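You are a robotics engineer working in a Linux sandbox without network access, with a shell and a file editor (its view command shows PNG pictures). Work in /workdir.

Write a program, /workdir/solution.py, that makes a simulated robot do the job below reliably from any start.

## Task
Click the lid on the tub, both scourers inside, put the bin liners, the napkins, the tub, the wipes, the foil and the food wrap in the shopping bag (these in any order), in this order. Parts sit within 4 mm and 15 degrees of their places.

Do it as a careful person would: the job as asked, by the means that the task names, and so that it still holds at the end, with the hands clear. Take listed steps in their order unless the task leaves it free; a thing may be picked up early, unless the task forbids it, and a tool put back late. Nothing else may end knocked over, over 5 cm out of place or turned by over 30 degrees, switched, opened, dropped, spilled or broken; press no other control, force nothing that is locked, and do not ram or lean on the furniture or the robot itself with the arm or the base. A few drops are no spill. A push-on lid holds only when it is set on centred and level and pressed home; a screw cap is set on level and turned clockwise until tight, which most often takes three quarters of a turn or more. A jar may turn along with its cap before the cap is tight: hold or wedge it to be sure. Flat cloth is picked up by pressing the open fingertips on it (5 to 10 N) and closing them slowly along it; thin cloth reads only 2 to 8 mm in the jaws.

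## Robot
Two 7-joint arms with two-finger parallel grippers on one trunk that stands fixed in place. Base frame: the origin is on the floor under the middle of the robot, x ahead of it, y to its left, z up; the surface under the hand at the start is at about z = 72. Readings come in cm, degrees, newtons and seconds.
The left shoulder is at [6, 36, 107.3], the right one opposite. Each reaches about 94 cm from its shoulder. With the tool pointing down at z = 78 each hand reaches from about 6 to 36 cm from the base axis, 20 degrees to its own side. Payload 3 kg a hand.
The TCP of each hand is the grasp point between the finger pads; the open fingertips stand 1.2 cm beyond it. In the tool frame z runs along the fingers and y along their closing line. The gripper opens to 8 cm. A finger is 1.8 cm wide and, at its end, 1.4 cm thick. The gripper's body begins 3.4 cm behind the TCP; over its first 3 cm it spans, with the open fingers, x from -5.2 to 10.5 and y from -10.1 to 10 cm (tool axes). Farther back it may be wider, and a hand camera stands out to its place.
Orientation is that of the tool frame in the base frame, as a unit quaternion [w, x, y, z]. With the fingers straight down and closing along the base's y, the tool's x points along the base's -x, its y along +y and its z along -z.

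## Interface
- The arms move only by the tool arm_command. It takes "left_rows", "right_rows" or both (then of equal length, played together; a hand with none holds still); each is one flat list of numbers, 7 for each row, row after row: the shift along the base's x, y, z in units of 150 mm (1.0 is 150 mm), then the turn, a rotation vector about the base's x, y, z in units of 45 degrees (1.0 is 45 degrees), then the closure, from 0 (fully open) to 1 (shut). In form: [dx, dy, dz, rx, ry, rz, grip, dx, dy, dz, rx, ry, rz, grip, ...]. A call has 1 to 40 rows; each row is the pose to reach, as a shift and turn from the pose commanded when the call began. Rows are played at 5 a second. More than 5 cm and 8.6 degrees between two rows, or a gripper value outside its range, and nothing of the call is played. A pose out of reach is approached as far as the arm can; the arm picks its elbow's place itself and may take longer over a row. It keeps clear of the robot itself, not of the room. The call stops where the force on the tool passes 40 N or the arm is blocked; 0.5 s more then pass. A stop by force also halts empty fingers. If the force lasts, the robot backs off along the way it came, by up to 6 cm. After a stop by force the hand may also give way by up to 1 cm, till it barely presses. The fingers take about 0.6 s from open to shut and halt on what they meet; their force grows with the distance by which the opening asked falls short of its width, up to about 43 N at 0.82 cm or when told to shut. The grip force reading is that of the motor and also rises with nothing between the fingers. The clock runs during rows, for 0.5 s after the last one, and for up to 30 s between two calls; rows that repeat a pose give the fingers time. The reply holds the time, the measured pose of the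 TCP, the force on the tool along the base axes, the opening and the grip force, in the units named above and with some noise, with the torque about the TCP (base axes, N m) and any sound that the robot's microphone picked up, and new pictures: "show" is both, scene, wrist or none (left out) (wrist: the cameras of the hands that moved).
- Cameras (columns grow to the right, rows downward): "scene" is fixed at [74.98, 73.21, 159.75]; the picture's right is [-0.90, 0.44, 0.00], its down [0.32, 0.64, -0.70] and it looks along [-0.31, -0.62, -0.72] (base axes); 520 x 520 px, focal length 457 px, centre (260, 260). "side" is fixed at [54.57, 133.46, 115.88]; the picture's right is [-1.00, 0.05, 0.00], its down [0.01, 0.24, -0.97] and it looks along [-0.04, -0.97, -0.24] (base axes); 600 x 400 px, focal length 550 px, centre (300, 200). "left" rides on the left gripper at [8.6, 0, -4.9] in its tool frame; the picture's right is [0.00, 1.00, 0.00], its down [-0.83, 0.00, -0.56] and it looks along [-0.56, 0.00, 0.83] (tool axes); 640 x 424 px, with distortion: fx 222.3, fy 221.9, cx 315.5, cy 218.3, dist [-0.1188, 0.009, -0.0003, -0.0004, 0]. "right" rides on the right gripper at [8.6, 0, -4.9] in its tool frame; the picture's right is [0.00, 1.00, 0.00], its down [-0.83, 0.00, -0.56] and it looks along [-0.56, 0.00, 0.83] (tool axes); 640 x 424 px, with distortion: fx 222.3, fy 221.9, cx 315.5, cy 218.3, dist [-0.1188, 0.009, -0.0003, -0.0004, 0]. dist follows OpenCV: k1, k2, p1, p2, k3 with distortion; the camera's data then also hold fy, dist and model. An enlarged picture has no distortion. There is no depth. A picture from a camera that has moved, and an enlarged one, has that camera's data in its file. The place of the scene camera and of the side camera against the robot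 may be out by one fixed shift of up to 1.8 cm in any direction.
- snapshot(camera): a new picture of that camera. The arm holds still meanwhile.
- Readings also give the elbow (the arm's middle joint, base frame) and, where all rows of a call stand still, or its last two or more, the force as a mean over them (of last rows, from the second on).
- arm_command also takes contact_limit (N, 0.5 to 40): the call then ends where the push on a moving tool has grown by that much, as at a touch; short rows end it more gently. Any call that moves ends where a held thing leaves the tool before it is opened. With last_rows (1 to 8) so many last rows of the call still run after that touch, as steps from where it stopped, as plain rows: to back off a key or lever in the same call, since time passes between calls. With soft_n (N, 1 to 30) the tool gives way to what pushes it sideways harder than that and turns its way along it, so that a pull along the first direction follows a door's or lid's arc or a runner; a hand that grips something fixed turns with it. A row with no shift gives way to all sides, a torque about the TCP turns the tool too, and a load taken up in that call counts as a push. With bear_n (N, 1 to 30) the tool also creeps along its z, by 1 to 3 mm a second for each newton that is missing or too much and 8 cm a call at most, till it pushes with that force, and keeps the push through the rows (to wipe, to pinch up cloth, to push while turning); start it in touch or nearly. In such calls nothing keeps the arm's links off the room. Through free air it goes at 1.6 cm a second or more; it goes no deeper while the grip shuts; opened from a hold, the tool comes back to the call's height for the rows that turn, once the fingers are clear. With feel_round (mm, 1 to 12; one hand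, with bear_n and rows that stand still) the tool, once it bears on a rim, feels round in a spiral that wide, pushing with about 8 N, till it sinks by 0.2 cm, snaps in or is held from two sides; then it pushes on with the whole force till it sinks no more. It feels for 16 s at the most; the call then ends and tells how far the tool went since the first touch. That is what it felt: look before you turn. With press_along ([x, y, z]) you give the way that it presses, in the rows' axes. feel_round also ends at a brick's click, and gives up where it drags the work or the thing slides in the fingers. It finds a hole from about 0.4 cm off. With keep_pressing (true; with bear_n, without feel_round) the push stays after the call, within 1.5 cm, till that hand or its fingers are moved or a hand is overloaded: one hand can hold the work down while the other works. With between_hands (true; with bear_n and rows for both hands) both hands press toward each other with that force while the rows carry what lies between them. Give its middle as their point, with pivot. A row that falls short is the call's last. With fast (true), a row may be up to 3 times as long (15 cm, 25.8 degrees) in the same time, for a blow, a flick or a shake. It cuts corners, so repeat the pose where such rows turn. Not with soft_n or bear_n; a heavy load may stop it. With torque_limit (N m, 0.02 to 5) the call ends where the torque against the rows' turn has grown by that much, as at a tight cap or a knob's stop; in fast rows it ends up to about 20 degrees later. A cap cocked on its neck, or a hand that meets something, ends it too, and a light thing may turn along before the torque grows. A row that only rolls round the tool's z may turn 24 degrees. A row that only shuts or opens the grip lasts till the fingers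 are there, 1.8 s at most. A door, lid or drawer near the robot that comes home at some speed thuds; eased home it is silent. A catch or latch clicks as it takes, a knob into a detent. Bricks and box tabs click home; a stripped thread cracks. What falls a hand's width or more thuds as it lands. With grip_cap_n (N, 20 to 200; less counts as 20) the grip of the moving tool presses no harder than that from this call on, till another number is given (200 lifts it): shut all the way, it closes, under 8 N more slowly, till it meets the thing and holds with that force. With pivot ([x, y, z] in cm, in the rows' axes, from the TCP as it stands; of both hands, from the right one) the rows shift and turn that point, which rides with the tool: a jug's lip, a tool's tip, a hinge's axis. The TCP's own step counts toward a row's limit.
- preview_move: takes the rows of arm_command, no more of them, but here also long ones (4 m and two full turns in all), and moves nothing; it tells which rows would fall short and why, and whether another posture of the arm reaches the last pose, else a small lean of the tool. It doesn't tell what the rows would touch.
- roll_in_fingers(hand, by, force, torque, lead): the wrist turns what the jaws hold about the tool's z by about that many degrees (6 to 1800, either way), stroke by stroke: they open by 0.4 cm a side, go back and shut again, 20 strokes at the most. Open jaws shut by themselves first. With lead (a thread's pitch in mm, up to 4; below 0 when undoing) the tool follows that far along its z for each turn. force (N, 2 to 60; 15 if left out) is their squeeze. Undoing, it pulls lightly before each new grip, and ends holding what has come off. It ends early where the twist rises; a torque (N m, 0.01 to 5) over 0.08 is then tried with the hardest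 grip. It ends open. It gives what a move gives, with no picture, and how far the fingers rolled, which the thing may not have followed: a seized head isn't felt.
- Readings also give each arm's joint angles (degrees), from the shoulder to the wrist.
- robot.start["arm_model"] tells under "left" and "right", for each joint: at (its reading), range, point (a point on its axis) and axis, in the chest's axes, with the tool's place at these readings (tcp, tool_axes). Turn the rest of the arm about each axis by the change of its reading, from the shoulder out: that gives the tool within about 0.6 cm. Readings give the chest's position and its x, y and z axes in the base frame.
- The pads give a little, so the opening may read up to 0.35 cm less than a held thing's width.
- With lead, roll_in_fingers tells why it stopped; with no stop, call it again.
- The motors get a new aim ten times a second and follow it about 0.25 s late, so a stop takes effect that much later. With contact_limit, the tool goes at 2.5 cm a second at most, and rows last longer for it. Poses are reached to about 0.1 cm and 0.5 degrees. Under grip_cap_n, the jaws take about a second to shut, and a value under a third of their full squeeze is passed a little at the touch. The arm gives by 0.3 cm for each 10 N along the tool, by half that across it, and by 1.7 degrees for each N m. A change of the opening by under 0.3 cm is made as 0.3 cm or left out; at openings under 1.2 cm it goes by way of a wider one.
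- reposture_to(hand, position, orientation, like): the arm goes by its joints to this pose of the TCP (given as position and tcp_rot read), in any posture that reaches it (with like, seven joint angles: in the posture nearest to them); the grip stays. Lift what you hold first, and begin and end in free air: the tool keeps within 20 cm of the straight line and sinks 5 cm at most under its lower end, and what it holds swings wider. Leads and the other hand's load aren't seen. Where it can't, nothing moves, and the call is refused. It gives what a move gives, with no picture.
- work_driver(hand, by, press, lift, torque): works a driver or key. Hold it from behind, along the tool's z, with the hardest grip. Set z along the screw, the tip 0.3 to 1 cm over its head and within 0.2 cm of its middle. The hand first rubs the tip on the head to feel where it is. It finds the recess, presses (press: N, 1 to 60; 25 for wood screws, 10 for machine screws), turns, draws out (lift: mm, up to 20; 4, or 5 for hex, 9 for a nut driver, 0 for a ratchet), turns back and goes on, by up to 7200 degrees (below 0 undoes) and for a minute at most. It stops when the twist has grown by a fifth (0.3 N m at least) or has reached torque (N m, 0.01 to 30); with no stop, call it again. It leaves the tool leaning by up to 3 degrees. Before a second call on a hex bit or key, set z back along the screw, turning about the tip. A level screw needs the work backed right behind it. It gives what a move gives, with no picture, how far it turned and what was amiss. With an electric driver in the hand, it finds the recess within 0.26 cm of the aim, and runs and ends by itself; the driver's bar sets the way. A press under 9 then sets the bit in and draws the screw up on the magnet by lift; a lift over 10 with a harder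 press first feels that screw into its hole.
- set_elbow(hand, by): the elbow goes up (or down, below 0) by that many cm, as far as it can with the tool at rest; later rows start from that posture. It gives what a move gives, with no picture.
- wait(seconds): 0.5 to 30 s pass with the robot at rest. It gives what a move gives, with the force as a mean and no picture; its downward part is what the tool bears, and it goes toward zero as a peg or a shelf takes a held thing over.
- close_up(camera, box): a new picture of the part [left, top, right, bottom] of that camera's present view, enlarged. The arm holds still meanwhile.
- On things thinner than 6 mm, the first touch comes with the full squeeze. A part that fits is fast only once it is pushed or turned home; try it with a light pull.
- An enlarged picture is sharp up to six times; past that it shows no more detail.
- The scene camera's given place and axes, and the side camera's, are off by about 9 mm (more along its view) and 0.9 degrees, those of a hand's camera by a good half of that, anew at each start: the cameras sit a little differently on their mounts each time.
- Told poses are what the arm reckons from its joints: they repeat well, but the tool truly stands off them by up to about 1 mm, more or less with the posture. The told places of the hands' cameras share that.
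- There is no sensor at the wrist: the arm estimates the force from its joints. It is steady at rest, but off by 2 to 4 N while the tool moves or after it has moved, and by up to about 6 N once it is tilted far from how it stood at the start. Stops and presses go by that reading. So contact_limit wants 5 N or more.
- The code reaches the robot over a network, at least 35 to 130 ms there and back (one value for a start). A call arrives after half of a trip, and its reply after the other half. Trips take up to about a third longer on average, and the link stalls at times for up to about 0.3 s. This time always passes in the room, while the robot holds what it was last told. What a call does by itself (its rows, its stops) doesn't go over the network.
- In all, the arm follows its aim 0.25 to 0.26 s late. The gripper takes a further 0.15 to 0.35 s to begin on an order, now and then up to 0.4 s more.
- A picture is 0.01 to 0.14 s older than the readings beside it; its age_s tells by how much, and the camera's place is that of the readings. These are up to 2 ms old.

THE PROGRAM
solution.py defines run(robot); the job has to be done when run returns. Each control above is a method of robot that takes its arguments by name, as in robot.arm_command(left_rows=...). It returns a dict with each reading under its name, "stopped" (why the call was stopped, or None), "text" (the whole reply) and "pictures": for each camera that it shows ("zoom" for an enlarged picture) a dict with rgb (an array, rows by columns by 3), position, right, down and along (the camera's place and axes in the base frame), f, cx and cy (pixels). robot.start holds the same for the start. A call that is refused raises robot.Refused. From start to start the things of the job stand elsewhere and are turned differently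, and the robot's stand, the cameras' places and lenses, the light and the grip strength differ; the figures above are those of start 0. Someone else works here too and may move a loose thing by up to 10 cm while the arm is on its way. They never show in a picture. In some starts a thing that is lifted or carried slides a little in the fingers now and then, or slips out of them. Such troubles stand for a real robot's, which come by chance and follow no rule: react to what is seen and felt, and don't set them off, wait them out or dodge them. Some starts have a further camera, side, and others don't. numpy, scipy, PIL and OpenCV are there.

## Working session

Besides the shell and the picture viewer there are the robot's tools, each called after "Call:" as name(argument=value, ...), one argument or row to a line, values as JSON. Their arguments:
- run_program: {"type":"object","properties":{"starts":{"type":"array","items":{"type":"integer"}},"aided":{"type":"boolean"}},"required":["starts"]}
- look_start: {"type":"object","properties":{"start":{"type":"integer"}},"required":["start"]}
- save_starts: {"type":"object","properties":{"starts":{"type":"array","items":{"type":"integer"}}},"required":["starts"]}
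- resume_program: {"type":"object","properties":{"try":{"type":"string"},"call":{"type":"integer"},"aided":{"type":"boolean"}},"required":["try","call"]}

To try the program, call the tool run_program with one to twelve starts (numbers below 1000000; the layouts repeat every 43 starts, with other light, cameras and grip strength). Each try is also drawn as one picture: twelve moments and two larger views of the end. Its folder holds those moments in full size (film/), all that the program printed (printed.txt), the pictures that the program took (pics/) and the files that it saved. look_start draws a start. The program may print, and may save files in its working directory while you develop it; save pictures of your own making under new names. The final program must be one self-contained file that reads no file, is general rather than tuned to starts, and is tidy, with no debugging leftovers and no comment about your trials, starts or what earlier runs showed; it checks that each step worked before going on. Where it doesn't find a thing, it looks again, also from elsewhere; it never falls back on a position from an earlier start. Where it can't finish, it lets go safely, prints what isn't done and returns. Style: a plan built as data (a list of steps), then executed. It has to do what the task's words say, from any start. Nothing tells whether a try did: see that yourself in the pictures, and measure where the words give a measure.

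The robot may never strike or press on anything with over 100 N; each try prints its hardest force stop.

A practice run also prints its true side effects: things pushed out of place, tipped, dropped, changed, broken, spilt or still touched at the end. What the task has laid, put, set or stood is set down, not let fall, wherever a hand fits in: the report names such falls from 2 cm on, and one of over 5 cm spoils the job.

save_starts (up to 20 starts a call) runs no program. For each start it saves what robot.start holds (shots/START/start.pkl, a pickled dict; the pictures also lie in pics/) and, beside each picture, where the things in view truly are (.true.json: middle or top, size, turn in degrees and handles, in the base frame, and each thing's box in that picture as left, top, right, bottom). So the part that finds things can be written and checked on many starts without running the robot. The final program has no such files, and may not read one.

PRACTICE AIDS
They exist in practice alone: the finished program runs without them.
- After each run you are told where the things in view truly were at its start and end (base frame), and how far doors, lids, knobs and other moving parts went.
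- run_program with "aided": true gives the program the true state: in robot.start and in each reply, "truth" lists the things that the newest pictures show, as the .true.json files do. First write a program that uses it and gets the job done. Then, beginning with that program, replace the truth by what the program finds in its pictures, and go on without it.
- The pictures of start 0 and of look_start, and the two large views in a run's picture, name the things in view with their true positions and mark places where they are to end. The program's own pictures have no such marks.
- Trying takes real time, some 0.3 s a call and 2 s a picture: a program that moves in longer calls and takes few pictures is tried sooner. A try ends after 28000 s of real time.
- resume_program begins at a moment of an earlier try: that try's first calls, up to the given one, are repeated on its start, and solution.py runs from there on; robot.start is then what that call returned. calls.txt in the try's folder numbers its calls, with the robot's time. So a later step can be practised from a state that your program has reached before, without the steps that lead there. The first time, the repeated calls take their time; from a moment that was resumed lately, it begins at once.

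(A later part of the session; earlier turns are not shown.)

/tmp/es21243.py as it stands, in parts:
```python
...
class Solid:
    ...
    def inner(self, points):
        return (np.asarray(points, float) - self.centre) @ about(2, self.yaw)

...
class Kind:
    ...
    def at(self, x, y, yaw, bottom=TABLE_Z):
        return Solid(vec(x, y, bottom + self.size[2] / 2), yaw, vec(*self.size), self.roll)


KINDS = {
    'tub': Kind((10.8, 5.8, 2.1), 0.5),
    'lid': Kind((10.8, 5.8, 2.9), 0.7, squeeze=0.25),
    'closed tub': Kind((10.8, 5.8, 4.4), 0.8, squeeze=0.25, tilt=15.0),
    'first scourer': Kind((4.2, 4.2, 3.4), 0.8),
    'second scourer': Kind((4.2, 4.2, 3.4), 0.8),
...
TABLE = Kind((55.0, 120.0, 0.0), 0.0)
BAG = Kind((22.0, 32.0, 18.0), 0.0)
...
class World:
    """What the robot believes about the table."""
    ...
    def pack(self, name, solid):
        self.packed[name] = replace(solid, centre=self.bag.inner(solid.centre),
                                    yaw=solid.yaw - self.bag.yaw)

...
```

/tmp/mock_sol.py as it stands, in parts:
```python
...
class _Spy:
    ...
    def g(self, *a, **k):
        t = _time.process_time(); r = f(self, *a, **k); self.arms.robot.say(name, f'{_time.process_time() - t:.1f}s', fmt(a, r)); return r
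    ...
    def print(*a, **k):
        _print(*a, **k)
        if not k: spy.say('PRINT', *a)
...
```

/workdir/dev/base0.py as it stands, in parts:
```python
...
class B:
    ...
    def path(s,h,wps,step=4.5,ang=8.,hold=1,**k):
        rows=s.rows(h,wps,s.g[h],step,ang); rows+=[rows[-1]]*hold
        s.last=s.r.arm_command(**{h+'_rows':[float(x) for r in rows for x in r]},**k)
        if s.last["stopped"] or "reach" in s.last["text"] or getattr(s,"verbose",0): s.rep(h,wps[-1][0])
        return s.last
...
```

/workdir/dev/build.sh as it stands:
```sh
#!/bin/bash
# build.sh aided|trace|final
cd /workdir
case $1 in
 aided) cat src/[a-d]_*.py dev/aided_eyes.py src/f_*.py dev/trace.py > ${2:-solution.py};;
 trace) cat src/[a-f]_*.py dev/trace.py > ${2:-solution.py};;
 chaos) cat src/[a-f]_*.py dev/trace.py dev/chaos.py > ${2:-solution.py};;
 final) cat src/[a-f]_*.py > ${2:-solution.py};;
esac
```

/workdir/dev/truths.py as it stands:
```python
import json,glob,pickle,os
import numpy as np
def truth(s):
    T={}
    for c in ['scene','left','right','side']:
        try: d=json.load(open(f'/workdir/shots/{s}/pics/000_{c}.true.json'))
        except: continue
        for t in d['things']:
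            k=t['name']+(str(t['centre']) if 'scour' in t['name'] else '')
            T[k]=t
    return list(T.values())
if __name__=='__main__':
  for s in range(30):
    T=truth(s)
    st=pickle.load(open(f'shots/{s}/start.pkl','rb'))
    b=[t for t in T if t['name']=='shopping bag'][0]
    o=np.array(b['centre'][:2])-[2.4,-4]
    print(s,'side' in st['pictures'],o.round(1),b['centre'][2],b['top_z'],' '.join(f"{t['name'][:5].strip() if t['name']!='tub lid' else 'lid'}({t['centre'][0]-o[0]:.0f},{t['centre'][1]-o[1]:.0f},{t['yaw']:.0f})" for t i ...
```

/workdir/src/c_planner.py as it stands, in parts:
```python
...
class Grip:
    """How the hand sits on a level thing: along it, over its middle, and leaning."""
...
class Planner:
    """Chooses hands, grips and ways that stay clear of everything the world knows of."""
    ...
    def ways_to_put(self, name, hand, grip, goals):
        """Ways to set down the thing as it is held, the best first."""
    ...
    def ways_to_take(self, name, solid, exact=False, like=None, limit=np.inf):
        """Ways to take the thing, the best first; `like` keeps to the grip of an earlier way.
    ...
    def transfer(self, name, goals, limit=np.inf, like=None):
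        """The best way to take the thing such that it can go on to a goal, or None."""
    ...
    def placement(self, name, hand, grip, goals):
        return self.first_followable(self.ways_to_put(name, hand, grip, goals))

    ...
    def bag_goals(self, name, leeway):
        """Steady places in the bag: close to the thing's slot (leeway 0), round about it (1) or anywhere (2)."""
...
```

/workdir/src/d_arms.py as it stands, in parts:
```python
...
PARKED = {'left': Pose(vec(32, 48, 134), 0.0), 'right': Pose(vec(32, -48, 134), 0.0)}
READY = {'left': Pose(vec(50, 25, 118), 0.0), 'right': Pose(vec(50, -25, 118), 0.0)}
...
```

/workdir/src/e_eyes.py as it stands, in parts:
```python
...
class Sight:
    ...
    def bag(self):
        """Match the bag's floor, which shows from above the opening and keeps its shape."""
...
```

View /workdir/runs/119_start1049/film.png

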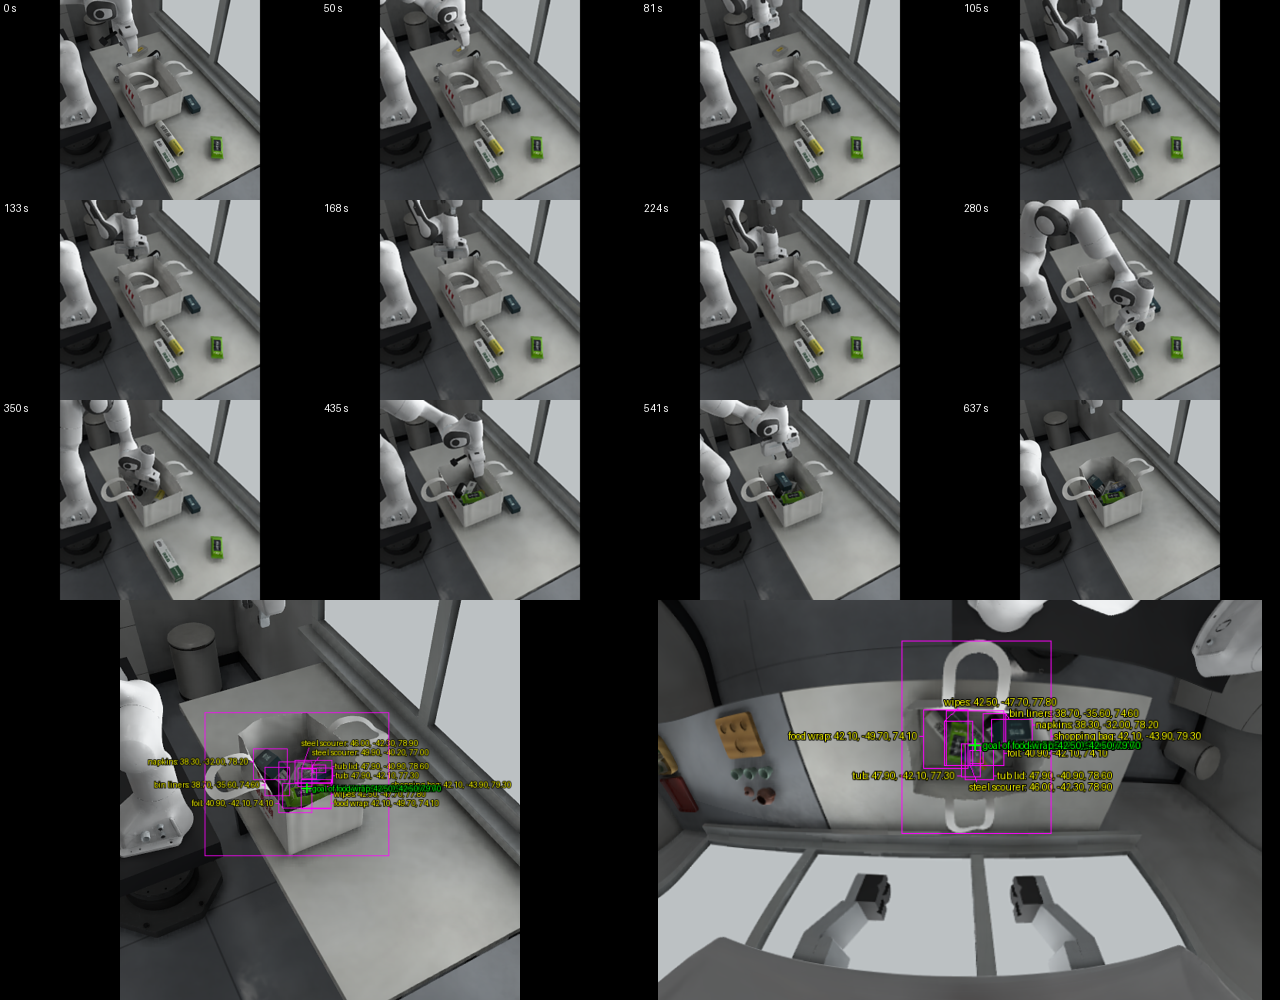

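```bash
cd /workdir && cp solution.py dev/fallback_119.py; cat src/b_world.py; ls runs/119_start1049/pics | tail -45 | tr '\n' ' '
```

```text
# --------------------------------------------------------------------------- the things

@dataclass(frozen=True)
class Kind:
    size: tuple
    depth: float            # how far under its top the TCP takes it
    roll: bool = False
    squeeze: float = None   # how far the jaws press into a thing that gives
    tilt: float = 0.0       # how far off level it is carried
    fins: float = 0.0       # the length of its flat ends, which neither bear nor give a hold
    period: int = 180       # the turn after which it looks the same

    def at(self, x, y, yaw, bottom=TABLE_Z):
        return Solid(vec(x, y, bottom + self.size[2] / 2), yaw, vec(*self.size), self.roll)


KINDS = {
    'tub': Kind((10.8, 5.8, 2.1), 0.5),
    'lid': Kind((10.8, 5.8, 2.9), 0.7, squeeze=0.25),
    'closed tub': Kind((10.8, 5.8, 4.4), 0.8, squeeze=0.25, tilt=15.0),
    'first scourer': Kind((4.2, 4.2, 3.4), 0.8),
    'second scourer': Kind((4.2, 4.2, 3.4), 0.8),
    'bin liners': Kind((8.5, 5.2, 5.2), 2.0, roll=True),
    'napkins': Kind((11.0, 5.6, 4.2), 1.4, squeeze=1.2),
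    'wipes': Kind((12.7, 5.9, 3.3), 1.3, squeeze=1.2, fins=2.0),
    'foil': Kind((21.5, 4.2, 4.2), 0.9, period=360),
    'food wrap': Kind((21.0, 4.2, 4.2), 1.5, roll=True, period=360),
}
SCOURERS = ('first scourer', 'second scourer')
POCKET_OFFSET = 2.38        # of each pocket from the middle of the tub
POCKET_FLOOR = 0.4
TABLE = Kind((55.0, 120.0, 0.0), 0.0)
BAG = Kind((22.0, 32.0, 18.0), 0.0)
BAG_FLOOR = 0.3
HANDLE_SIZE = vec(13.6, 14.4, 6.0)
TRAVEL_Z = 98.0
# A slot is x, y and heading in the bag's frame, and the height of its layer. The hand is nearly
# as wide as the bag, so the things lie crosswise in three layers about the middle. The tub
# comes last, since a push on it or on what it lies on can spring its lid.
SLOTS = {
    'food wrap': (0.5, -6.9, 39, 0.0),
    'bin liners': (-2.8, 8.0, 44, 0.0),
    'foil': (0.0, 0.8, 42, 0.0),
    'wipes': (0.8, -4.7, 170, 4.2),
    'napkins': (4.1, 2.6, 0, 4.2),
    'closed tub': (1.2, -1.0, 45, 8.4),
}


class Setback(Exception):
    """Something went wrong that another try may put right; a suspect is a thing to find anew."""

    def __init__(self, message, suspect=None):
        super().__init__(message)
        self.suspect = suspect


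@dataclass
class World:
    """What the robot believes about the table."""
    table: Solid = None
    bag: Solid = None
    loose: dict = field(default_factory=dict)       # things on the table, or fallen into the bag
    packed: dict = field(default_factory=dict)      # things put in the bag, in the bag's frame
    seated: dict = field(default_factory=dict)      # scourers in the tub: -1 or 1, the end
    covered: bool = False                           # whether the lid lies on the tub
    drooping: list = None                           # handles over the opening, if known: 1 near, -1 far

    def knows(self, name):
        return name in self.loose and self.loose[name].doubt < LOST

    def lose(self, name, near):
        """The thing is to be looked for; till it is found, its last place is kept clear of."""
        self.loose[name] = replace(KINDS[name].at(*near.centre[:2], near.yaw), doubt=LOST)

    def cover(self):
        tub = self.loose.pop('tub')
        self.loose.pop('lid', None)
        self.loose['closed tub'] = KINDS['closed tub'].at(*tub.centre[:2], tub.yaw)
        self.covered = True

    def uncover(self):
        whole = self.loose.pop('closed tub')
        self.lose('tub', whole)
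        self.lose('lid', whole)
        self.covered = False

    def unbagged(self):
        """The names of the things that should be lying about or be in a hand."""
        merged = ('tub', 'lid') if self.covered else ('closed tub',)
        return [name for name in KINDS if name not in (*merged, *self.seated, *self.packed)]

    def pocket(self, end):
        """Where a scourer sits in that end of the tub."""
        tub = self.loose['tub']
        return KINDS[SCOURERS[0]].at(*tub.outer([end * POCKET_OFFSET, 0, 0])[:2], tub.yaw, tub.bottom + POCKET_FLOOR)

    def is_lost(self, name):
        return name in self.loose and not self.knows(name)

    def from_bag(self, solid):
        return replace(solid, centre=self.bag.outer(solid.centre), yaw=solid.yaw + self.bag.yaw)

    def pack(self, name, solid):
        self.packed[name] = replace(solid, centre=self.bag.inner(solid.centre),
                                    yaw=solid.yaw - self.bag.yaw)

    def contents(self):
        return [self.from_bag(solid) for solid in self.packed.values()]

    def handles(self):
        """The room that the handles take when both hang outwards."""
        reach = (BAG.size[0] + HANDLE_SIZE[0]) / 2
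        return [self.from_bag(Solid(vec(side * reach, 0, 7.5), 0.0, HANDLE_SIZE)) for side in (-1, 1)]

    def furniture(self):
        """The sill along the table's far edge and the window behind it, with a margin."""
        edge = self.table.size[0] / 2
        return [Solid(self.table.outer([edge + start + 20, 0, 0]), self.table.yaw, vec(40, 400, 2 * height))
                for start, height in ((0.4, 4.6), (5.4, 150.0))]

    def others(self, *names):
        solids = [solid for name, solid in self.loose.items() if name not in names]
        if 'tub' in self.loose and 'tub' not in names:
            solids += [self.pocket(end) for end in self.seated.values()]
        return solids

    def obstacles(self, *names):
        bag = self.contents() if 'bag' in names else [replace(self.bag, size=self.bag.size + 0.6)]
        return self.others(*names) + bag + self.furniture()

    def is_in_bag(self, solid):
        return self.room_in_bag(solid.surface(50.0)) > -1.5

    def is_on_wall(self, solid):
        """Whether the solid lies across a wall of the bag, which it then holds down."""
        return gap(solid.surface(), [self.bag]) < -1.0 and not self.is_in_bag(solid)

    def on_table(self, solid, margin):
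        corners = self.table.inner(solid.surface(50.0))[:, :2]
        return (np.abs(corners) < self.table.size[:2] / 2 - margin).all()

    def room_in_bag(self, points):
        """Least distance from the points under the rim to the bag's walls."""
        inside = self.bag.inner(points[points[:, 2] < self.bag.top + 0.5])
        return (self.bag.size[:2] / 2 - 0.1 - np.abs(inside[:, :2])).min(initial=5.0)

    def rested_in_bag(self, solid, unevenness):
        """The solid lowered onto what is in the bag, and how far its middle is from tipping."""
        under = solid.outer(solid.size * shell((-0.5, 0.5), (-0.5, 0.5), (0.0, 0.0), 0.06))
        heights = np.full(len(under), TABLE_Z + BAG_FLOOR)
        for name, other in zip(self.packed, self.contents()):
            on_fin = np.abs(other.inner(under)[:, 0]) > other.size[0] / 2 - KINDS[name].fins
            heights = np.maximum(heights, other.height_at(under) - 0.6 * other.size[2] * on_fin)
        support = cv2.convexHull(under[heights > heights.max() - unevenness, :2].astype(np.float32))
        margin = cv2.pointPolygonTest(support, tuple(solid.centre[:2]), True)
        return solid.shifted(UP * (heights.max() - solid.bottom)), margin
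401_right.png 404_right.json 404_right.png 408_right.json 408_right.png 412_right.json 412_right.png 428_right.json 428_right.png 438_right.json 438_right.png 441_right.json 441_right.png 446_left.json 446_left.png 450_left.json 450_left.png 455_left.json 455_left.png 464_left.json 464_left.png 472_left.json 472_left.png 473_left.json 473_left.png 481_right.json 481_right.png 485_right.json 485_right.png 490_right.json 490_right.png 500_right.json 500_right.png 508_right.json 508_right.png 510_right.json 510_right.png 513_right.json 513_right.png 516_right.json 516_right.png 519_right.json 519_right.png 523_right.json 523_right.png 
```

```bash
cd /workdir && cat dev/pm.py; ls runs/119_start1049/pics | grep png | sed 's/.png//' | awk -F_ '$1>=340' | tr '\n' ' '; sed -n 325,480p runs/119_start1049/calls.txt | awk '{printf "%s:%s:%s ", $1,$2,substr($4,1,3)}'; ls runs | grep -E "start(17|60|103|146|189|232|1006)$"
```

```text
import cv2,numpy as np,sys,glob
run=sys.argv[1]; ims=[]
for a in sys.argv[2:]:
    f=glob.glob(f'runs/{run}/pics/{int(a):03d}_*.png')[0]
    im=cv2.imread(f); cv2.putText(im,f.split('/')[-1],(5,20),0,0.7,(0,255,255),2); ims.append(im)
n=2 if len(ims)<=4 else 3
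while len(ims)%n: ims.append(ims[0]*0)
cv2.imwrite('/tmp/a.png',np.vstack([np.hstack(ims[i:i+n]) for i in range(0,len(ims),n)]))
346_right 356_right 359_right 362_right 368_right 372_right 377_right 386_right 395_right 397_right 400_right 401_right 404_right 408_right 412_right 428_right 438_right 441_right 446_left 450_left 455_left 464_left 472_left 473_left 481_right 485_right 490_right 500_right 508_right 510_right 513_right 516_right 519_right 523_right 325:440.0:sna 326:454.8:pre 327:456.0:pre 328:459.9:arm 329:461.0:arm 330:461.1:sna 331:461.8:pre 332:462.5:pre 333:464.2:arm 334:464.2:sna 335:464.8:pre 336:465.3:pre 337:466.0:arm 338:467.2:arm 339:467.2:sna 340:470.2:arm 341:473.3:arm 342:475.5:arm 343:476.4:arm 344:477.6:arm 345:478.7:arm 346:479.2:pre 347:480.4:arm 348:480.4:sna 349:480.9:pre 350:481.7:arm 351:483.4:arm 352:485.5:arm 353:486.9:arm 354:488.2:arm 355:489.5:arm 356:489.5:sna 357:492.1:arm 358:492.1:sna 359:492.6:pre 360:494.9:arm 361:494.9:sna 362:496.3:sna 363:496.8:pre 364:499.0:arm 365:499.1:sna 366:502.6:pre 367:502.7:pre 368:505.4:arm 369:505.4:sna 370:506.0:pre 371:506.1:pre 372:507.8:arm 373:507.9:sna 374:508.3:pre 375:508.4:pre 376:509.2:arm 377:510.3:arm 378:513.3:arm 379:515.4:arm 380:517.0:arm 381:517.9:arm 382:519.1:arm 383:520.2:arm 384:520.6:pre 385:522.4:arm 386:527.3:arm 387:529.0:arm 388:529.1:sna 389:529.6:pre 390:530.4:arm 391:532.9:arm 392:535.5:arm 393:536.8:arm 394:538.3:arm 395:539.1:arm 396:540.6:arm 397:540.6:sna 398:540.9:pre 399:542.5:arm 400:542.5:sna 401:547.1:pre 402:547.8:pre 403:551.2:arm 404:555.7:arm 405:555.7:sna 406:556.4:pre 407:556.6:pre 408:558.3:arm 409:558.3:sna 410:559.0:pre 411:559.1:pre 412:559.8:arm 413:561.0:arm 414:561.0:sna 415:564.5:arm 416:566.3:arm 417:567.6:arm 418:568.9:arm 419:570.0:arm 420:570.1:pre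 421:572.6:arm 422:572.6:sna 423:572.7:pre 424:573.5:arm 425:575.2:arm 426:577.2:arm 427:578.3:arm 428:579.6:arm 429:580.8:arm 430:580.8:sna 431:581.4:sna 432:582.6:pre 433:584.2:arm 434:588.4:arm 435:588.4:pre 436:588.5:pre 437:591.4:arm 438:592.8:arm 439:592.9:sna 440:593.0:pre 441:593.1:pre 442:594.8:arm 443:594.9:sna 444:595.0:pre 445:595.1:pre 446:595.8:arm 447:597.0:arm 448:597.0:sna 449:600.0:arm 450:602.0:arm 451:603.6:arm 452:604.8:arm 453:606.0:arm 454:606.0:pre 455:607.8:arm 456:611.7:arm 457:611.8:sna 458:611.9:pre 459:612.6:arm 460:614.8:arm 461:616.7:arm 462:617.9:arm 463:619.0:arm 464:620.0:arm 465:620.0:sna 466:621.4:arm 467:621.4:sna 468:622.3:pre 469:623.8:arm 470:623.9:sna 471:624.8:pre 472:625.5:arm 473:625.5:sna 474:626.3:pre 475:631.5:arm 476:631.5:sna 477:632.3:pre 478:634.9:arm 479:634.9:sna 480:637.0:arm 009_start17
010_start17
014_start17
042_start17
054_start60
063_start103
067_start146
067_start189
084_start232
086_start1006
```

```bash
cd /workdir && python3 dev/pm.py 119_start1049 346 356 368 395 400 412 428 441 523
```

```text
(no output)
```

View /tmp/a.png

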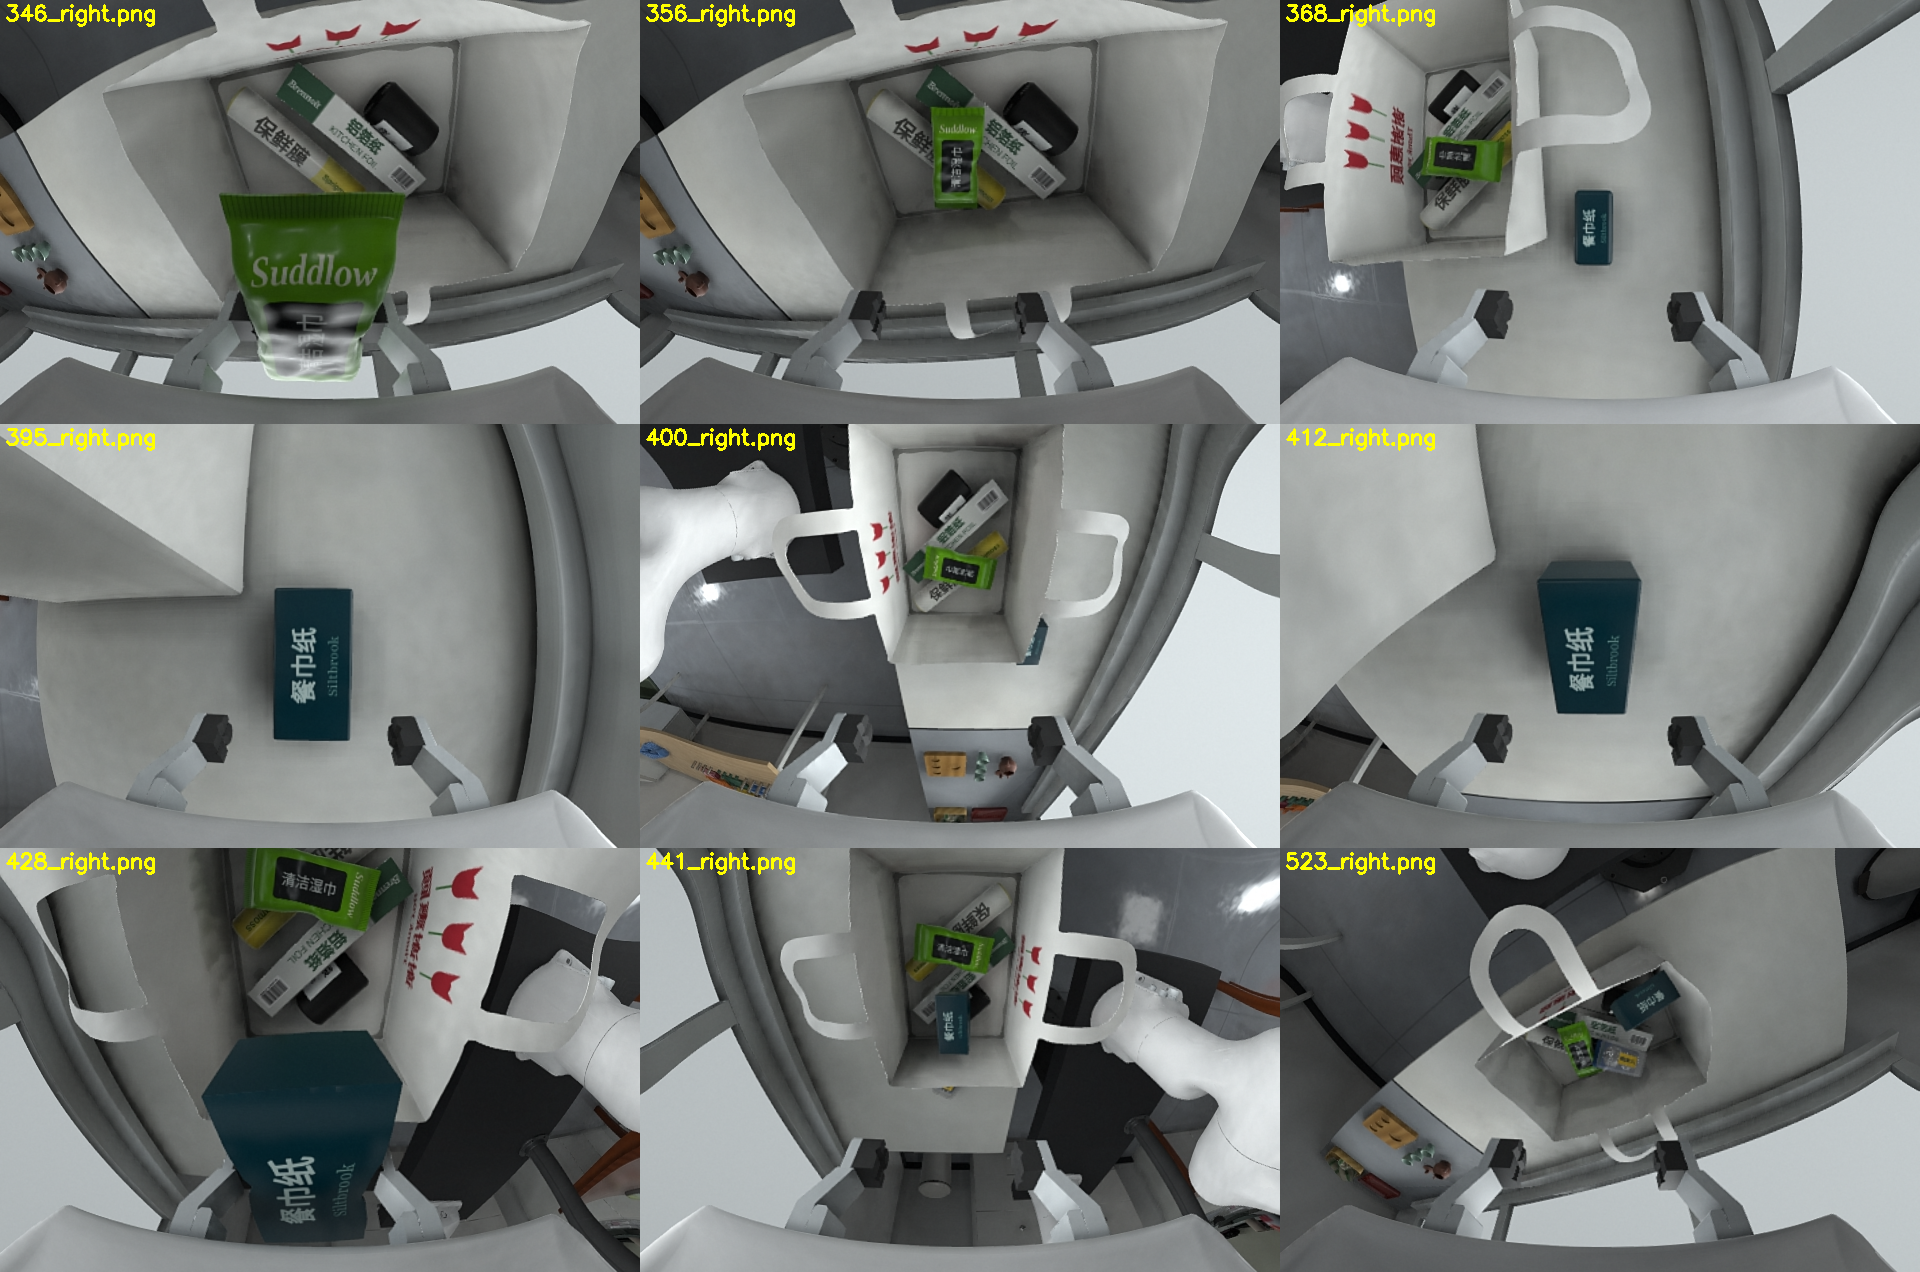

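```bash
cd /workdir && cat dev/mc2.py; ls dev; cat src/a_geometry.py
```

```text
import sys; sys.path.insert(0,'/workdir/dev')
import mc, numpy as np
M=mc.M
mc.Eyes.has_moved=lambda s,h,n: False
mc.Eyes.sees_lid_in_hand=lambda s,h: False
d=M.Job.descend
def d2(s,way,name):
    so=s.world.loose[name]; skew=M.nearest_turn(way.end.yaw-so.yaw,0,180)
    if name not in M.SCOURERS and abs(skew)>5:
        sq=way.grip.held(so,way.end).surface(1.0)
        print(f'ASKEW {name} {skew:.0f} c{way.cost:.0f} bag {M.gap(sq,[s.world.bag]):.1f} oth {M.gap(sq,s.world.others(name)):.1f}')
    return d(s,way,name)
M.Job.descend=d2
for n in range(int(sys.argv[1]),int(sys.argv[2])): mc.run(mc.layout(n),n)
aided_eyes.py
base0.py
build.sh
cam.py
cases.py
chaos.py
chaos2.py
dbg.py
ds.py
e1.py
e2.py
e3.py
e4.py
e5.py
e6.py
e7.py
ed.py
ends.py
eye.py
fallback_047.py
fallback_061.py
fallback_070.py
fallback_086.py
fallback_104.py
fallback_119.py
feas.py
last.py
lg.sh
lowtest.py
m.py
mc.py
mc2.py
mock.py
mocksum.sh
mont.py
pack.py
pack2.py
pm.py
probe.py
resume.py
resume2.py
shots.py
trace.py
truths.py
tumble.py
vis.py
x1.py
x2.py
x3.py
x4.py
x5.py
x6.py
x7.py
xa.sh
xv.sh
"""Close the scourer tub and pack the shopping bag.

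Lengths are in cm, angles in degrees, forces in N, all in the robot's base frame.
"""
import heapq
import re
from collections import Counter
from dataclasses import dataclass, field, replace
from functools import lru_cache
from itertools import chain, count, islice, product
from operator import itemgetter

import cv2
import numpy as np
from scipy import ndimage
from scipy.spatial.transform import Rotation

# --------------------------------------------------------------------------- shapes

TABLE_Z = 72.0
UP = np.array([0.0, 0.0, 1.0])
UNCHECKED = 1.0         # the doubt about a place that no picture has borne out yet
LOST = np.inf


def vec(*values):
    return np.array(values, float)


def unit(v):
    return v / np.linalg.norm(v)


def about(axis, degrees):
    """Rotation matrix about axis 0, 1 or 2."""
    c, s = np.cos(np.radians(degrees)), np.sin(np.radians(degrees))
    i, j = (axis + 1) % 3, (axis + 2) % 3
    m = np.eye(3)
    m[i, i], m[i, j], m[j, i], m[j, j] = c, -s, s, c
    return m


def heading(yaw):
    return about(2, yaw)[:, 0]


def bearing(v):
    return np.degrees(np.arctan2(v[1], v[0]))


def nearest_turn(angle, to, period=360.0):
    return (angle - to + period / 2) % period - period / 2 + to


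@lru_cache(maxsize=None)
def shell(xs, ys, zs, spacing):
    """Points on the surface of the box that spans the three ranges."""
    axes = [np.linspace(a, b, int(np.ceil(abs(b - a) / spacing)) + 1) for a, b in (xs, ys, zs)]
    points = np.array(list(product(*axes)))
    return points[((points == [xs[0], ys[0], zs[0]]) | (points == [xs[1], ys[1], zs[1]])).any(1)]


@dataclass(frozen=True, eq=False)
class Solid:
    """An upright box, or a roll lying along its length; yaw is the heading of the length."""
    centre: np.ndarray
    yaw: float
    size: np.ndarray
    roll: bool = False
    doubt: float = UNCHECKED
    proof: float = 1.0      # the merit of the best match that has shown it to be there
    overturned: bool = False

    @property
    def bottom(self):
        return self.centre[2] - self.size[2] / 2

    @property
    def top(self):
        return self.centre[2] + self.size[2] / 2

    def shifted(self, by):
        return replace(self, centre=self.centre + by)

    def outer(self, points):
        return np.asarray(points, float) @ about(2, self.yaw).T + self.centre

    def inner(self, points):
        return (np.asarray(points, float) - self.centre) @ about(2, self.yaw)

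    def surface(self, spacing=2.5):
        half = self.size / 2
        points = shell(*zip(-half, half), spacing).copy()
        if self.roll:
            points[:, 1:] *= half[1] / np.maximum(np.hypot(*points[:, 1:].T), half[1])[:, None]
        return self.outer(points)

    def distance(self, points):
        """Signed distance from each point to the surface."""
        q = np.abs(self.inner(points))
        if self.roll:
            q = np.stack([q[..., 0], np.hypot(q[..., 1], q[..., 2])], -1) - self.size[:2] / 2
        else:
            q = q - self.size / 2
        return np.linalg.norm(np.maximum(q, 0), axis=-1) + np.minimum(q.max(-1), 0)

    def hides(self, eye, points, margin=0.0):
        """Whether the box round the solid lies between the eye and each point."""
        start = self.inner(eye)
        faces = np.multiply.outer((-1, 1), self.size / 2 + margin) - start
        crossings = faces[:, None] / (self.inner(points) - start + 1e-9)
        return crossings.min(0).max(1).clip(0) < crossings.max(0).min(1).clip(max=1)

    def height_at(self, points):
        """Height of the upper side under each point; 0 beside the solid."""
        q = np.abs(self.inner(points))
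        rise = np.sqrt(np.maximum(self.size[2] ** 2 / 4 - self.roll * q[:, 1] ** 2, 0))
        return np.where((q[:, :2] < self.size[:2] / 2).all(1), self.centre[2] + rise, 0.0)


def gap(points, solids):
    """Least distance from the points to any of the solids, counted up to 5 cm."""
    low, high = points.min(0) - 5.0, points.max(0) + 5.0
    near = [s for s in solids
            if np.linalg.norm(s.centre - s.centre.clip(low, high)) < np.linalg.norm(s.size) / 2]
    return min([5.0] + [solid.distance(points).min() for solid in near])


# --------------------------------------------------------------------------- the hand

FINGERS_DOWN = np.diag([-1.0, 1.0, -1.0])
MAX_OPENING = 8.0
FINGERTIP = 1.2
CAMERA_AT = vec(8.6, 0.0, -4.9)
HAND_BODY = np.vstack([
    shell((-2.0, 2.0), (-10.1, 10.1), (-6.0, -3.4), 2.1),
    shell((-2.8, 2.8), (-10.1, 10.1), (-11.0, -6.5), 2.9),
    shell((-5.2, -3.0), (-1.8, 1.8), (-9.0, -5.0), 2.2),
    shell((7.3, 10.5), (-1.3, 1.3), (-8.0, -4.3), 2.0),
    shell((-2.8, 2.8), (-9.0, 9.0), (-15.0, -12.0), 3.0),
    shell((-4.0, 4.0), (-4.0, 4.0), (-24.0, -15.0), 4.0)])
FINGER = np.array([(x, y, z)
                   for z, ys in ((1.2, (0, 0.7, 1.45)), (0.4, (0, 1.45)), (-0.45, (0, 1.45)),
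                                 (-1.3, (1.0, 2.0)), (-2.1, (1.2, 2.55)), (-3.4, (1.2, 2.55)))
                   for y in ys for x in (-0.9, 0.9)])
SHOULDERS = {'left': vec(6.0, 36.0, 107.3), 'right': vec(6.0, -36.0, 107.3)}
WRIST_MIDDLE = {'left': -45.0, 'right': 45.0}


@dataclass(frozen=True, eq=False)
class Pose:
    """A pose of the TCP. Pitch leans the hand about its closing line and raises the camera."""
    at: np.ndarray
    yaw: float
    pitch: float = 0.0
    roll: float = 0.0

    @property
    def axes(self):
        return about(2, self.yaw) @ about(0, self.roll) @ about(1, self.pitch) @ FINGERS_DOWN

    def shifted(self, by):
        return replace(self, at=self.at + by)

    def raised(self, by):
        """The pose lifted square to its closing line."""
        return self.shifted(by * (about(2, self.yaw) @ about(0, self.roll))[:, 2])

    def level_with(self, z):
        return replace(self, at=vec(self.at[0], self.at[1], z))

    def towards(self, other, t):
        return Pose(*(a + t * (b - a) for a, b in zip(vars(self).values(), vars(other).values())))

    def away_from(self, other):
        """Distance and turn between two poses."""
        turn = vec(self.yaw - other.yaw, self.pitch - other.pitch, self.roll - other.roll)
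        return np.linalg.norm(self.at - other.at), np.linalg.norm(turn)

    def is_near(self, other, distance, turn):
        return all(np.less(self.away_from(other), (distance, turn)))

    def fingers(self, opening):
        finger = FINGER + [0, opening / 2, 0]
        return np.vstack([finger, finger * [1, -1, 1]]) @ self.axes.T + self.at

    def wrist(self, hand):
        """Centre of the wrist, and the way from the shoulder to it across the tool."""
        along = self.axes[:, 2]
        flange = self.at - 21.0 * along
        out = flange - SHOULDERS[hand]
        out = unit(out - along * (out @ along))
        return flange - 8.8 * out, out

    def body(self, hand):
        centre, out = self.wrist(hand)
        along = self.axes[:, 2]
        housing = centre + np.array(list(product((-5, 0, 5), (-5, 0, 5), (4.5,)))) @ [
            out, np.cross(along, out), along]
        return np.vstack([HAND_BODY @ self.axes.T + self.at, housing])

    def twist(self, hand):
        """How far the last joint is turned from the middle of its range."""
        out, axes = self.wrist(hand)[1], self.axes
        return nearest_turn(np.degrees(np.arctan2(-out @ axes[:, 1], -out @ axes[:, 0])) - WRIST_MIDDLE[hand], 0)

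    def wound(self, hand):
        """The same pose, with its yaw counted the way the last joint can turn."""
        yaw = bearing(self.at - SHOULDERS[hand]) + WRIST_MIDDLE[hand] + self.twist(hand)
        return replace(self, yaw=nearest_turn(self.yaw, yaw))

    def strain(self, hand):
        """0 for an easy pose, over 1 for one that the arm cannot take."""
        arm = self.wrist(hand)[0] - SHOULDERS[hand]
        stretch = np.linalg.norm(arm)
        to_tool, to_forearm = np.degrees(np.arccos(np.clip(
            [arm @ self.axes[:, 2] / stretch, (stretch ** 2 + 478) / (78.6 * stretch)], -1, 1)))
        return max(0.0, (stretch - 62.0) / 9.3, (26.0 - stretch) / 6.5,
                   (abs(self.twist(hand)) - 120.0) / 34.0, (to_forearm - to_tool + 2.0) / 20.0)
```

```bash
cd /workdir && cat dev/mc.py; cat dev/mock.py | head -80; cat dev/pack2.py | head -60
```

```text
# kinematic Monte Carlo of the planner on random layouts: mc.py first last
import sys,os,pickle,importlib.util,numpy as np,time,io,contextlib
sys.path.insert(0,'/workdir/dev')
from scipy.spatial.transform import Rotation as Rot
out=f'/tmp/mc_sol_{os.getpid()}.py'; os.system(f'/workdir/dev/build.sh trace {out}')
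sp=importlib.util.spec_from_file_location('ms',out); M=importlib.util.module_from_spec(sp); sys.modules['ms']=M; sp.loader.exec_module(M); os.remove(out)
from dataclasses import replace
START=pickle.load(open('/workdir/shots/0/start.pkl','rb'))
BAGS=[(52.4,-4),(42.4,-14),(62.4,6),(47.4,-9),(62.4,6),(47.4,-19),(52.4,-4),(47.4,-9),(47.4,1),(62.4,6),(42.4,36),(42.4,-14),(62.4,-4),(52.4,-4),(52.4,-4),(62.4,-4),(47.5,-29),(42.4,-44),(47.4,1),(57.4,1),(42.4,-4),(47.4,1),(42.4,-4),(47.4,-9),(52.4,-4),(47.4,1),(62.4,-14),(47.5,-29),(47.4,1),(52.4,6)]
def layout(seed):
    g=np.random.default_rng(seed); w=M.World(); b=np.array(BAGS[g.integers(30)])
    w.bag=replace(M.BAG.at(b[0]-.6,b[1],0.),doubt=.3); w.table=M.TABLE.at(b[0]+10.05,b[1],0.)
    L=((-16,33),(10,50),None)
    reg={'foil':((-12,-4),(-43,-25),0),'food wrap':((-5,6),(-45,-27),90),'wipes':((5,32),(-50,-28),None),'napkins':((8,33),(-32,-10),None),'tub':L,'lid':L,'bin liners':L,'first scourer':L,'second scourer':L}
    for n,(xs,ys,yw) in reg.items():
        for i in range(9999):
            yaw=g.uniform(-180,180) if yw is None or i>500 else 90+g.normal(0,7)+180*g.integers(2)
            s=replace(M.KINDS[n].at(b[0]+g.uniform(*xs),b[1]+g.uniform(*ys),yaw),doubt=.2)
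            if w.on_table(s,1.0) and M.gap(s.surface(1.),w.others())>1.8 and M.gap(s.surface(1.),[w.bag])>(1.8 if seed<100 else 1.1) and min(np.linalg.norm((s.centre-x)[:2]) for x in M.SHOULDERS.values())<86: break
        else: return layout(seed+100000)
        w.loose[n]=s
    return w
class Eyes:
    def __init__(s,robot,world,arms): s.w,s.arms,s.robot=world,arms,robot; vars(world).update(vars(robot._r.world)); s.folded=False; s.n=0
    def observe(s,hand,load=None,picture=None):
        w=s.w
        for n,x in list(w.loose.items()):
            if n in M.SCOURERS and 'tub' in w.loose:
                e=[e for e in (1,-1) if np.linalg.norm((w.pocket(e).centre-x.centre)[:2])<.5]
                if e: w.seated[n]=e[0]; del w.loose[n]; continue
            w.loose[n]=replace(x,doubt=.2)
        for n,x in list(w.packed.items()): w.packed[n]=replace(x,doubt=.2)
        w.bag=replace(w.bag,doubt=.3)
        if w.drooping is None: w.drooping=[] if s.robot._r.folded else [1]
        return s.arms.pose[hand].at
M.Eyes=Eyes
ha=M.Planner.handle_arc
def ha2(s,wall):
    r=ha(s,wall); s.arms.robot._r.folded=bool(r); return r
M.Planner.handle_arc=ha2
class R:
    class Refused(Exception): pass
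    def __init__(s,world):
        s.start=START; s.world=world; s.folded=False; s.r={k:v for k,v in s.start.items() if k not in('pictures','truth')}; s.r['text']=''
    def preview_move(s,**k): return dict(text='ok')
    def arm_command(s,**k):
        h='left' if 'left_rows' in k else 'right'; rows=np.reshape(k[h+'_rows'],(-1,7)); assert len(rows)<=40
        pp=np.vstack([[0]*3,rows[:,:3]*15]); assert np.linalg.norm(np.diff(pp,axis=0),axis=1).max()<5
        rr=Rot.from_rotvec(np.vstack([[0]*3,rows[:,3:6]*45]),degrees=True); assert np.degrees((rr[1:]*rr[:-1].inv()).magnitude()).max()<8.6
        r=dict(s.r); r[h+'_position']=list((np.array(r[h+'_position'])+pp[-1]).round(2)); w,x,y,z=r[h+'_tcp_rot']
        x,y,z,w=(rr[-1]*Rot.from_quat([x,y,z,w])).as_quat(); r[h+'_tcp_rot']=[w,x,y,z]; r['time']=round(r['time']+.2*len(rows)+.6,1)
        j=s.spy.job; r['text']='heard: snap' if k.get('contact_limit',0)>20 else ''; r['stopped']=None
        t=j.load.solid if j.load else min(j.world.loose.values(),key=lambda t:t.distance(r[h+'_position']),default=None)
        want=8*(1-rows[-1,6]); on=t is not None and (j.load or t.distance(r[h+'_position'])<.1) and want<t.size[1]
        r[h+'_grip_width']=t.size[1]-.1 if on else want; r[h+'_finger_force']=5*bool(on)
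        r[h+'_position']=[float(v) for v in r[h+'_position']]; s.r=r; return r
def run(w,tag):
    os.makedirs(f'/tmp/mc/{tag}',exist_ok=True); os.chdir(f'/tmp/mc/{tag}')
    r=R(w); I=M._Spy.__init__; desc=f'bag {w.bag.centre[:2].round()} '+' '.join(f'{n[:4]}({x.centre[0]-w.bag.centre[0]:.0f},{x.centre[1]-w.bag.centre[1]:.0f},{x.yaw%180:.0f})' for n,x in w.loose.items())
    def init(s,rb,I=I): I(s,rb); rb.spy=s
    M._Spy.__init__=init; t=time.time(); b=io.StringIO()
    with contextlib.redirect_stdout(b): M.run(r)
    M._Spy.__init__=I; L=b.getvalue().splitlines(); log=open('log.txt').read()
    print(tag,f'cpu {time.time()-t:.0f}',L[-1],'shoves',log.count(' shove '),'spots',log.count('free_spots'),*(sorted(set(L[:-1])) + [desc] if L[:-1]!=['Done.'] else ['ok']),sep=' | ',flush=True)
if __name__=='__main__':
    for n in (range(int(sys.argv[1]),int(sys.argv[2])) if len(sys.argv)==3 else map(int,sys.argv[2:])): run(layout(n),n)
# kinematic stand-in: checks the planner's choices on the saved layouts
import sys,os,pickle,importlib.util,numpy as np,time
sys.path.insert(0,'/workdir/dev')
from truths import truth
from scipy.spatial.transform import Rotation as Rot
os.system('/workdir/dev/build.sh aided /tmp/mock_sol.py')
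sp=importlib.util.spec_from_file_location('ms','/tmp/mock_sol.py'); M=importlib.util.module_from_spec(sp); sys.modules['ms']=M; sp.loader.exec_module(M)
class R:
    class Refused(Exception): pass
    def __init__(s,n):
        s.start=pickle.load(open(f'/workdir/shots/{n}/start.pkl','rb')); s.start['truth']=truth(n); s.r={k:v for k,v in s.start.items() if k not in('pictures','truth')}; s.r['text']='heard: snap'
    def preview_move(s,**k): return dict(text='ok')
    def snapshot(s,camera): return dict(truth=[],pictures={'a':{}})
    def arm_command(s,**k):
        h='left' if 'left_rows' in k else 'right'; rows=np.reshape(k[h+'_rows'],(-1,7)); assert len(rows)<=40
        pp=np.vstack([[0]*3,rows[:,:3]*15]); assert np.linalg.norm(np.diff(pp,axis=0),axis=1).max()<5
        rr=Rot.from_rotvec(np.vstack([[0]*3,rows[:,3:6]*45]),degrees=True); assert np.degrees((rr[1:]*rr[:-1].inv()).magnitude()).max()<8.6
        r=dict(s.r); r[h+'_position']=list((np.array(r[h+'_position'])+pp[-1]).round(2)); w,x,y,z=r[h+'_tcp_rot']
        x,y,z,w=(rr[-1]*Rot.from_quat([x,y,z,w])).as_quat(); r[h+'_tcp_rot']=[w,x,y,z]; r['time']=round(r['time']+.2*len(rows)+.6,1)
        if rows[-1,6]<1: r[h+'_grip_width']=8*(1-rows[-1,6])
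        elif not s.spy.job.load:
            L=s.spy.job.world.loose.values(); t=min(L,key=lambda t:t.distance(r[h+'_position'])); r[h+'_grip_width']=t.size[1]-.1
        r[h+'_position']=[float(v) for v in r[h+'_position']]; s.r=r; return r
for n in map(int,sys.argv[1:]):
    os.makedirs(f'/tmp/mock/{n}',exist_ok=True); os.chdir(f'/tmp/mock/{n}')
    r=R(n); I=M._Spy.__init__
    def init(s,rb,I=I): I(s,rb); rb.spy=s
    M._Spy.__init__=init; t=time.time(); print('--- start',n); M.run(r); M._Spy.__init__=I; print('cpu',round(time.time()-t,1))
import sys; sys.path.insert(0,'/workdir/dev')
from pack import *
_,base=ev(['wrap','liners','foil'],np.array([[.5,-6.9,39,-10,0],[-2.8,8,44,21,0],[0,.8,42,0,0]]),[0]*3,True)
def stab(s,sup):
    g=np.array(list(product(np.linspace(-.47,.47,25),np.linspace(-.45,.45,13),[-.5])))*s.size
    P=s.outer(g); d=np.min([o.distance(P) for o in sup],0); C=P[d<.25][:,:2]
    if len(C)<3: return -3
    return cv2.pointPolygonTest(cv2.convexHull(C.astype('f')),tuple(s.centre[:2]),True)
def f(X,v=False):
    c,inb=ev(['napkins','tub','wipes'],X,[4.2,4.2,8.6],v,base)
    under=[gap(s.surface(1.2),base[1:2])+.6 for s in inb[3:5]]
    st=[stab(inb[3],base),stab(inb[4],base),stab(inb[5],inb[3:5])]
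    if v: print(st,under)
    a=np.r_[c-.1*abs(X[:,4]),np.array(st)*.45,under]
    return -np.log(np.exp(-5*a).sum())/5
rng=np.random.default_rng(int(sys.argv[1]))
for X in ([[3.4,3.1,-25,0,0],[-3.4,-3.1,155,0,0],[0,0,55,0,0]],[[-3.4,-3.1,155,0,0],[3.4,3.1,-25,0,0],[0,0,55,0,0]],[[2.4,2.1,-50,0,0],[-2.4,-3.1,130,0,0],[0,0,45,0,0]],[[1.4,3.1,-70,0,0],[-2.4,-5.1,110,0,0],[0,0,45,0,0]]):
    X=np.array(X,float); best=f(X)
    for it in range(4000):
        Y=X+rng.normal(size=X.shape)*[.7,.7,6,0,.5]*rng.choice([1,.3,.1])*(rng.random(X.shape)<.4); Y[:,4]=Y[:,4].clip(-2,2)
        v=f(Y)
        if v>best: best,X=v,Y
    print(best); f(X,True)
```

```bash
cd /workdir && export OMP_NUM_THREADS=1 && cat > dev/y1.py <<'E'
import sys; sys.path.insert(0,'/workdir/dev')
import mc, numpy as np, time
from dataclasses import replace
M=mc.M
class A:
    working='right'
    pose={'left':M.PARKED['left'],'right':M.READY['right']}
    def can_follow(s,h,p): return True
w=M.World(); w.bag=replace(M.BAG.at(42.1,-43.9,0.),doubt=.3); w.table=M.TABLE.at(52.45,-44,0.)
F=72.3
for n,(x,y,yaw,b) in {'food wrap':(42.1,-49.7,39,F),'bin liners':(38.7,-35.6,44,F),'foil':(40.9,-42.1,45,F),'wipes':(42.5,-47.7,170,F+4.2)}.items(): w.pack(n,M.KINDS[n].at(x,y,yaw,b))
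w.loose['napkins']=replace(M.KINDS['napkins'].at(60.6,-58.9,86),doubt=.2)
P=M.Planner(w,A())
for lee in (0,1,2):
    t=time.time(); g=P.bag_goals('napkins',lee)
    print('leeway',lee,len(g),round(time.time()-t,1))
    for x in g[:6]: print('   ',w.bag.inner(x.solid.centre).round(1),x.solid.yaw,round(x.cost,2))
    t=time.time(); way=P.transfer('napkins',g)
    print('  take',way and (way.hand,round(way.cost,1),way.grip,way.end),round(time.time()-t,1))
    if way:
        p=P.placement('napkins',way.hand,way.grip,g); print('  put',w.bag.inner(p.goal.solid.centre).round(1),p.goal.solid.yaw,p.cost)
    for grip in [M.Grip(0,.7,0),M.Grip(0,.7,15),M.Grip(0,.7,-15),M.Grip(0,.7,28)]:
        p=next(P.ways_to_put('napkins','right',grip,g),None); print('     ',grip,p and (w.bag.inner(p.goal.solid.centre).round(1),p.goal.solid.yaw,round(p.cost,1),round(p.end.yaw)))
from itertools import islice
for c,way in islice(P.ways_to_take('napkins',w.loose['napkins'],True),8): print(round(c,1),way.hand,way.grip,round(way.end.yaw))
E
python3 dev/y1.py; sed -n 296,326p runs/119_start1049/calls.txt | awk '{printf "%s:%s:%s ", $1,$2,substr($4,1,3)}'
```

```text
leeway 0 13 0.0
    [ 4.1  2.6 -2.4] 0.0 0.0
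    [ 4.1  2.6 -2.4] -7.0 0.84
    [ 3.3  2.6 -2.4] 0.0 0.96
    [ 4.1  3.4 -2.4] 0.0 0.96
    [ 4.9  2.6 -2.4] 0.0 1.01
    [ 3.3  3.4 -2.4] 0.0 1.36
296:406.5:sna 297:406.8:pre 298:406.9:pre 299:407.6:arm 300:408.8:arm 301:408.8:sna 302:411.8:arm 303:413.3:arm 304:415.7:arm 305:416.8:arm 306:418.0:arm 307:418.2:pre 308:420.0:arm 309:422.8:arm 310:422.9:sna 311:423.0:pre 312:423.7:arm 313:426.3:arm 314:428.8:arm 315:431.2:arm 316:432.5:arm 317:433.4:arm 318:435.2:arm 319:435.2:sna 320:435.5:pre 321:437.0:arm 322:437.1:sna 323:437.9:pre 324:440.0:arm 325:440.0:sna 326:454.8:pre Traceback (most recent call last):
  File "/workdir/dev/y1.py", line 18, in <module>
    t=time.time(); way=P.transfer('napkins',g)
                       ~~~~~~~~~~^^^^^^^^^^^^^
  File "/tmp/mc_sol_24411.py", line 2146, in g
AttributeError: 'A' object has no attribute 'robot'
```

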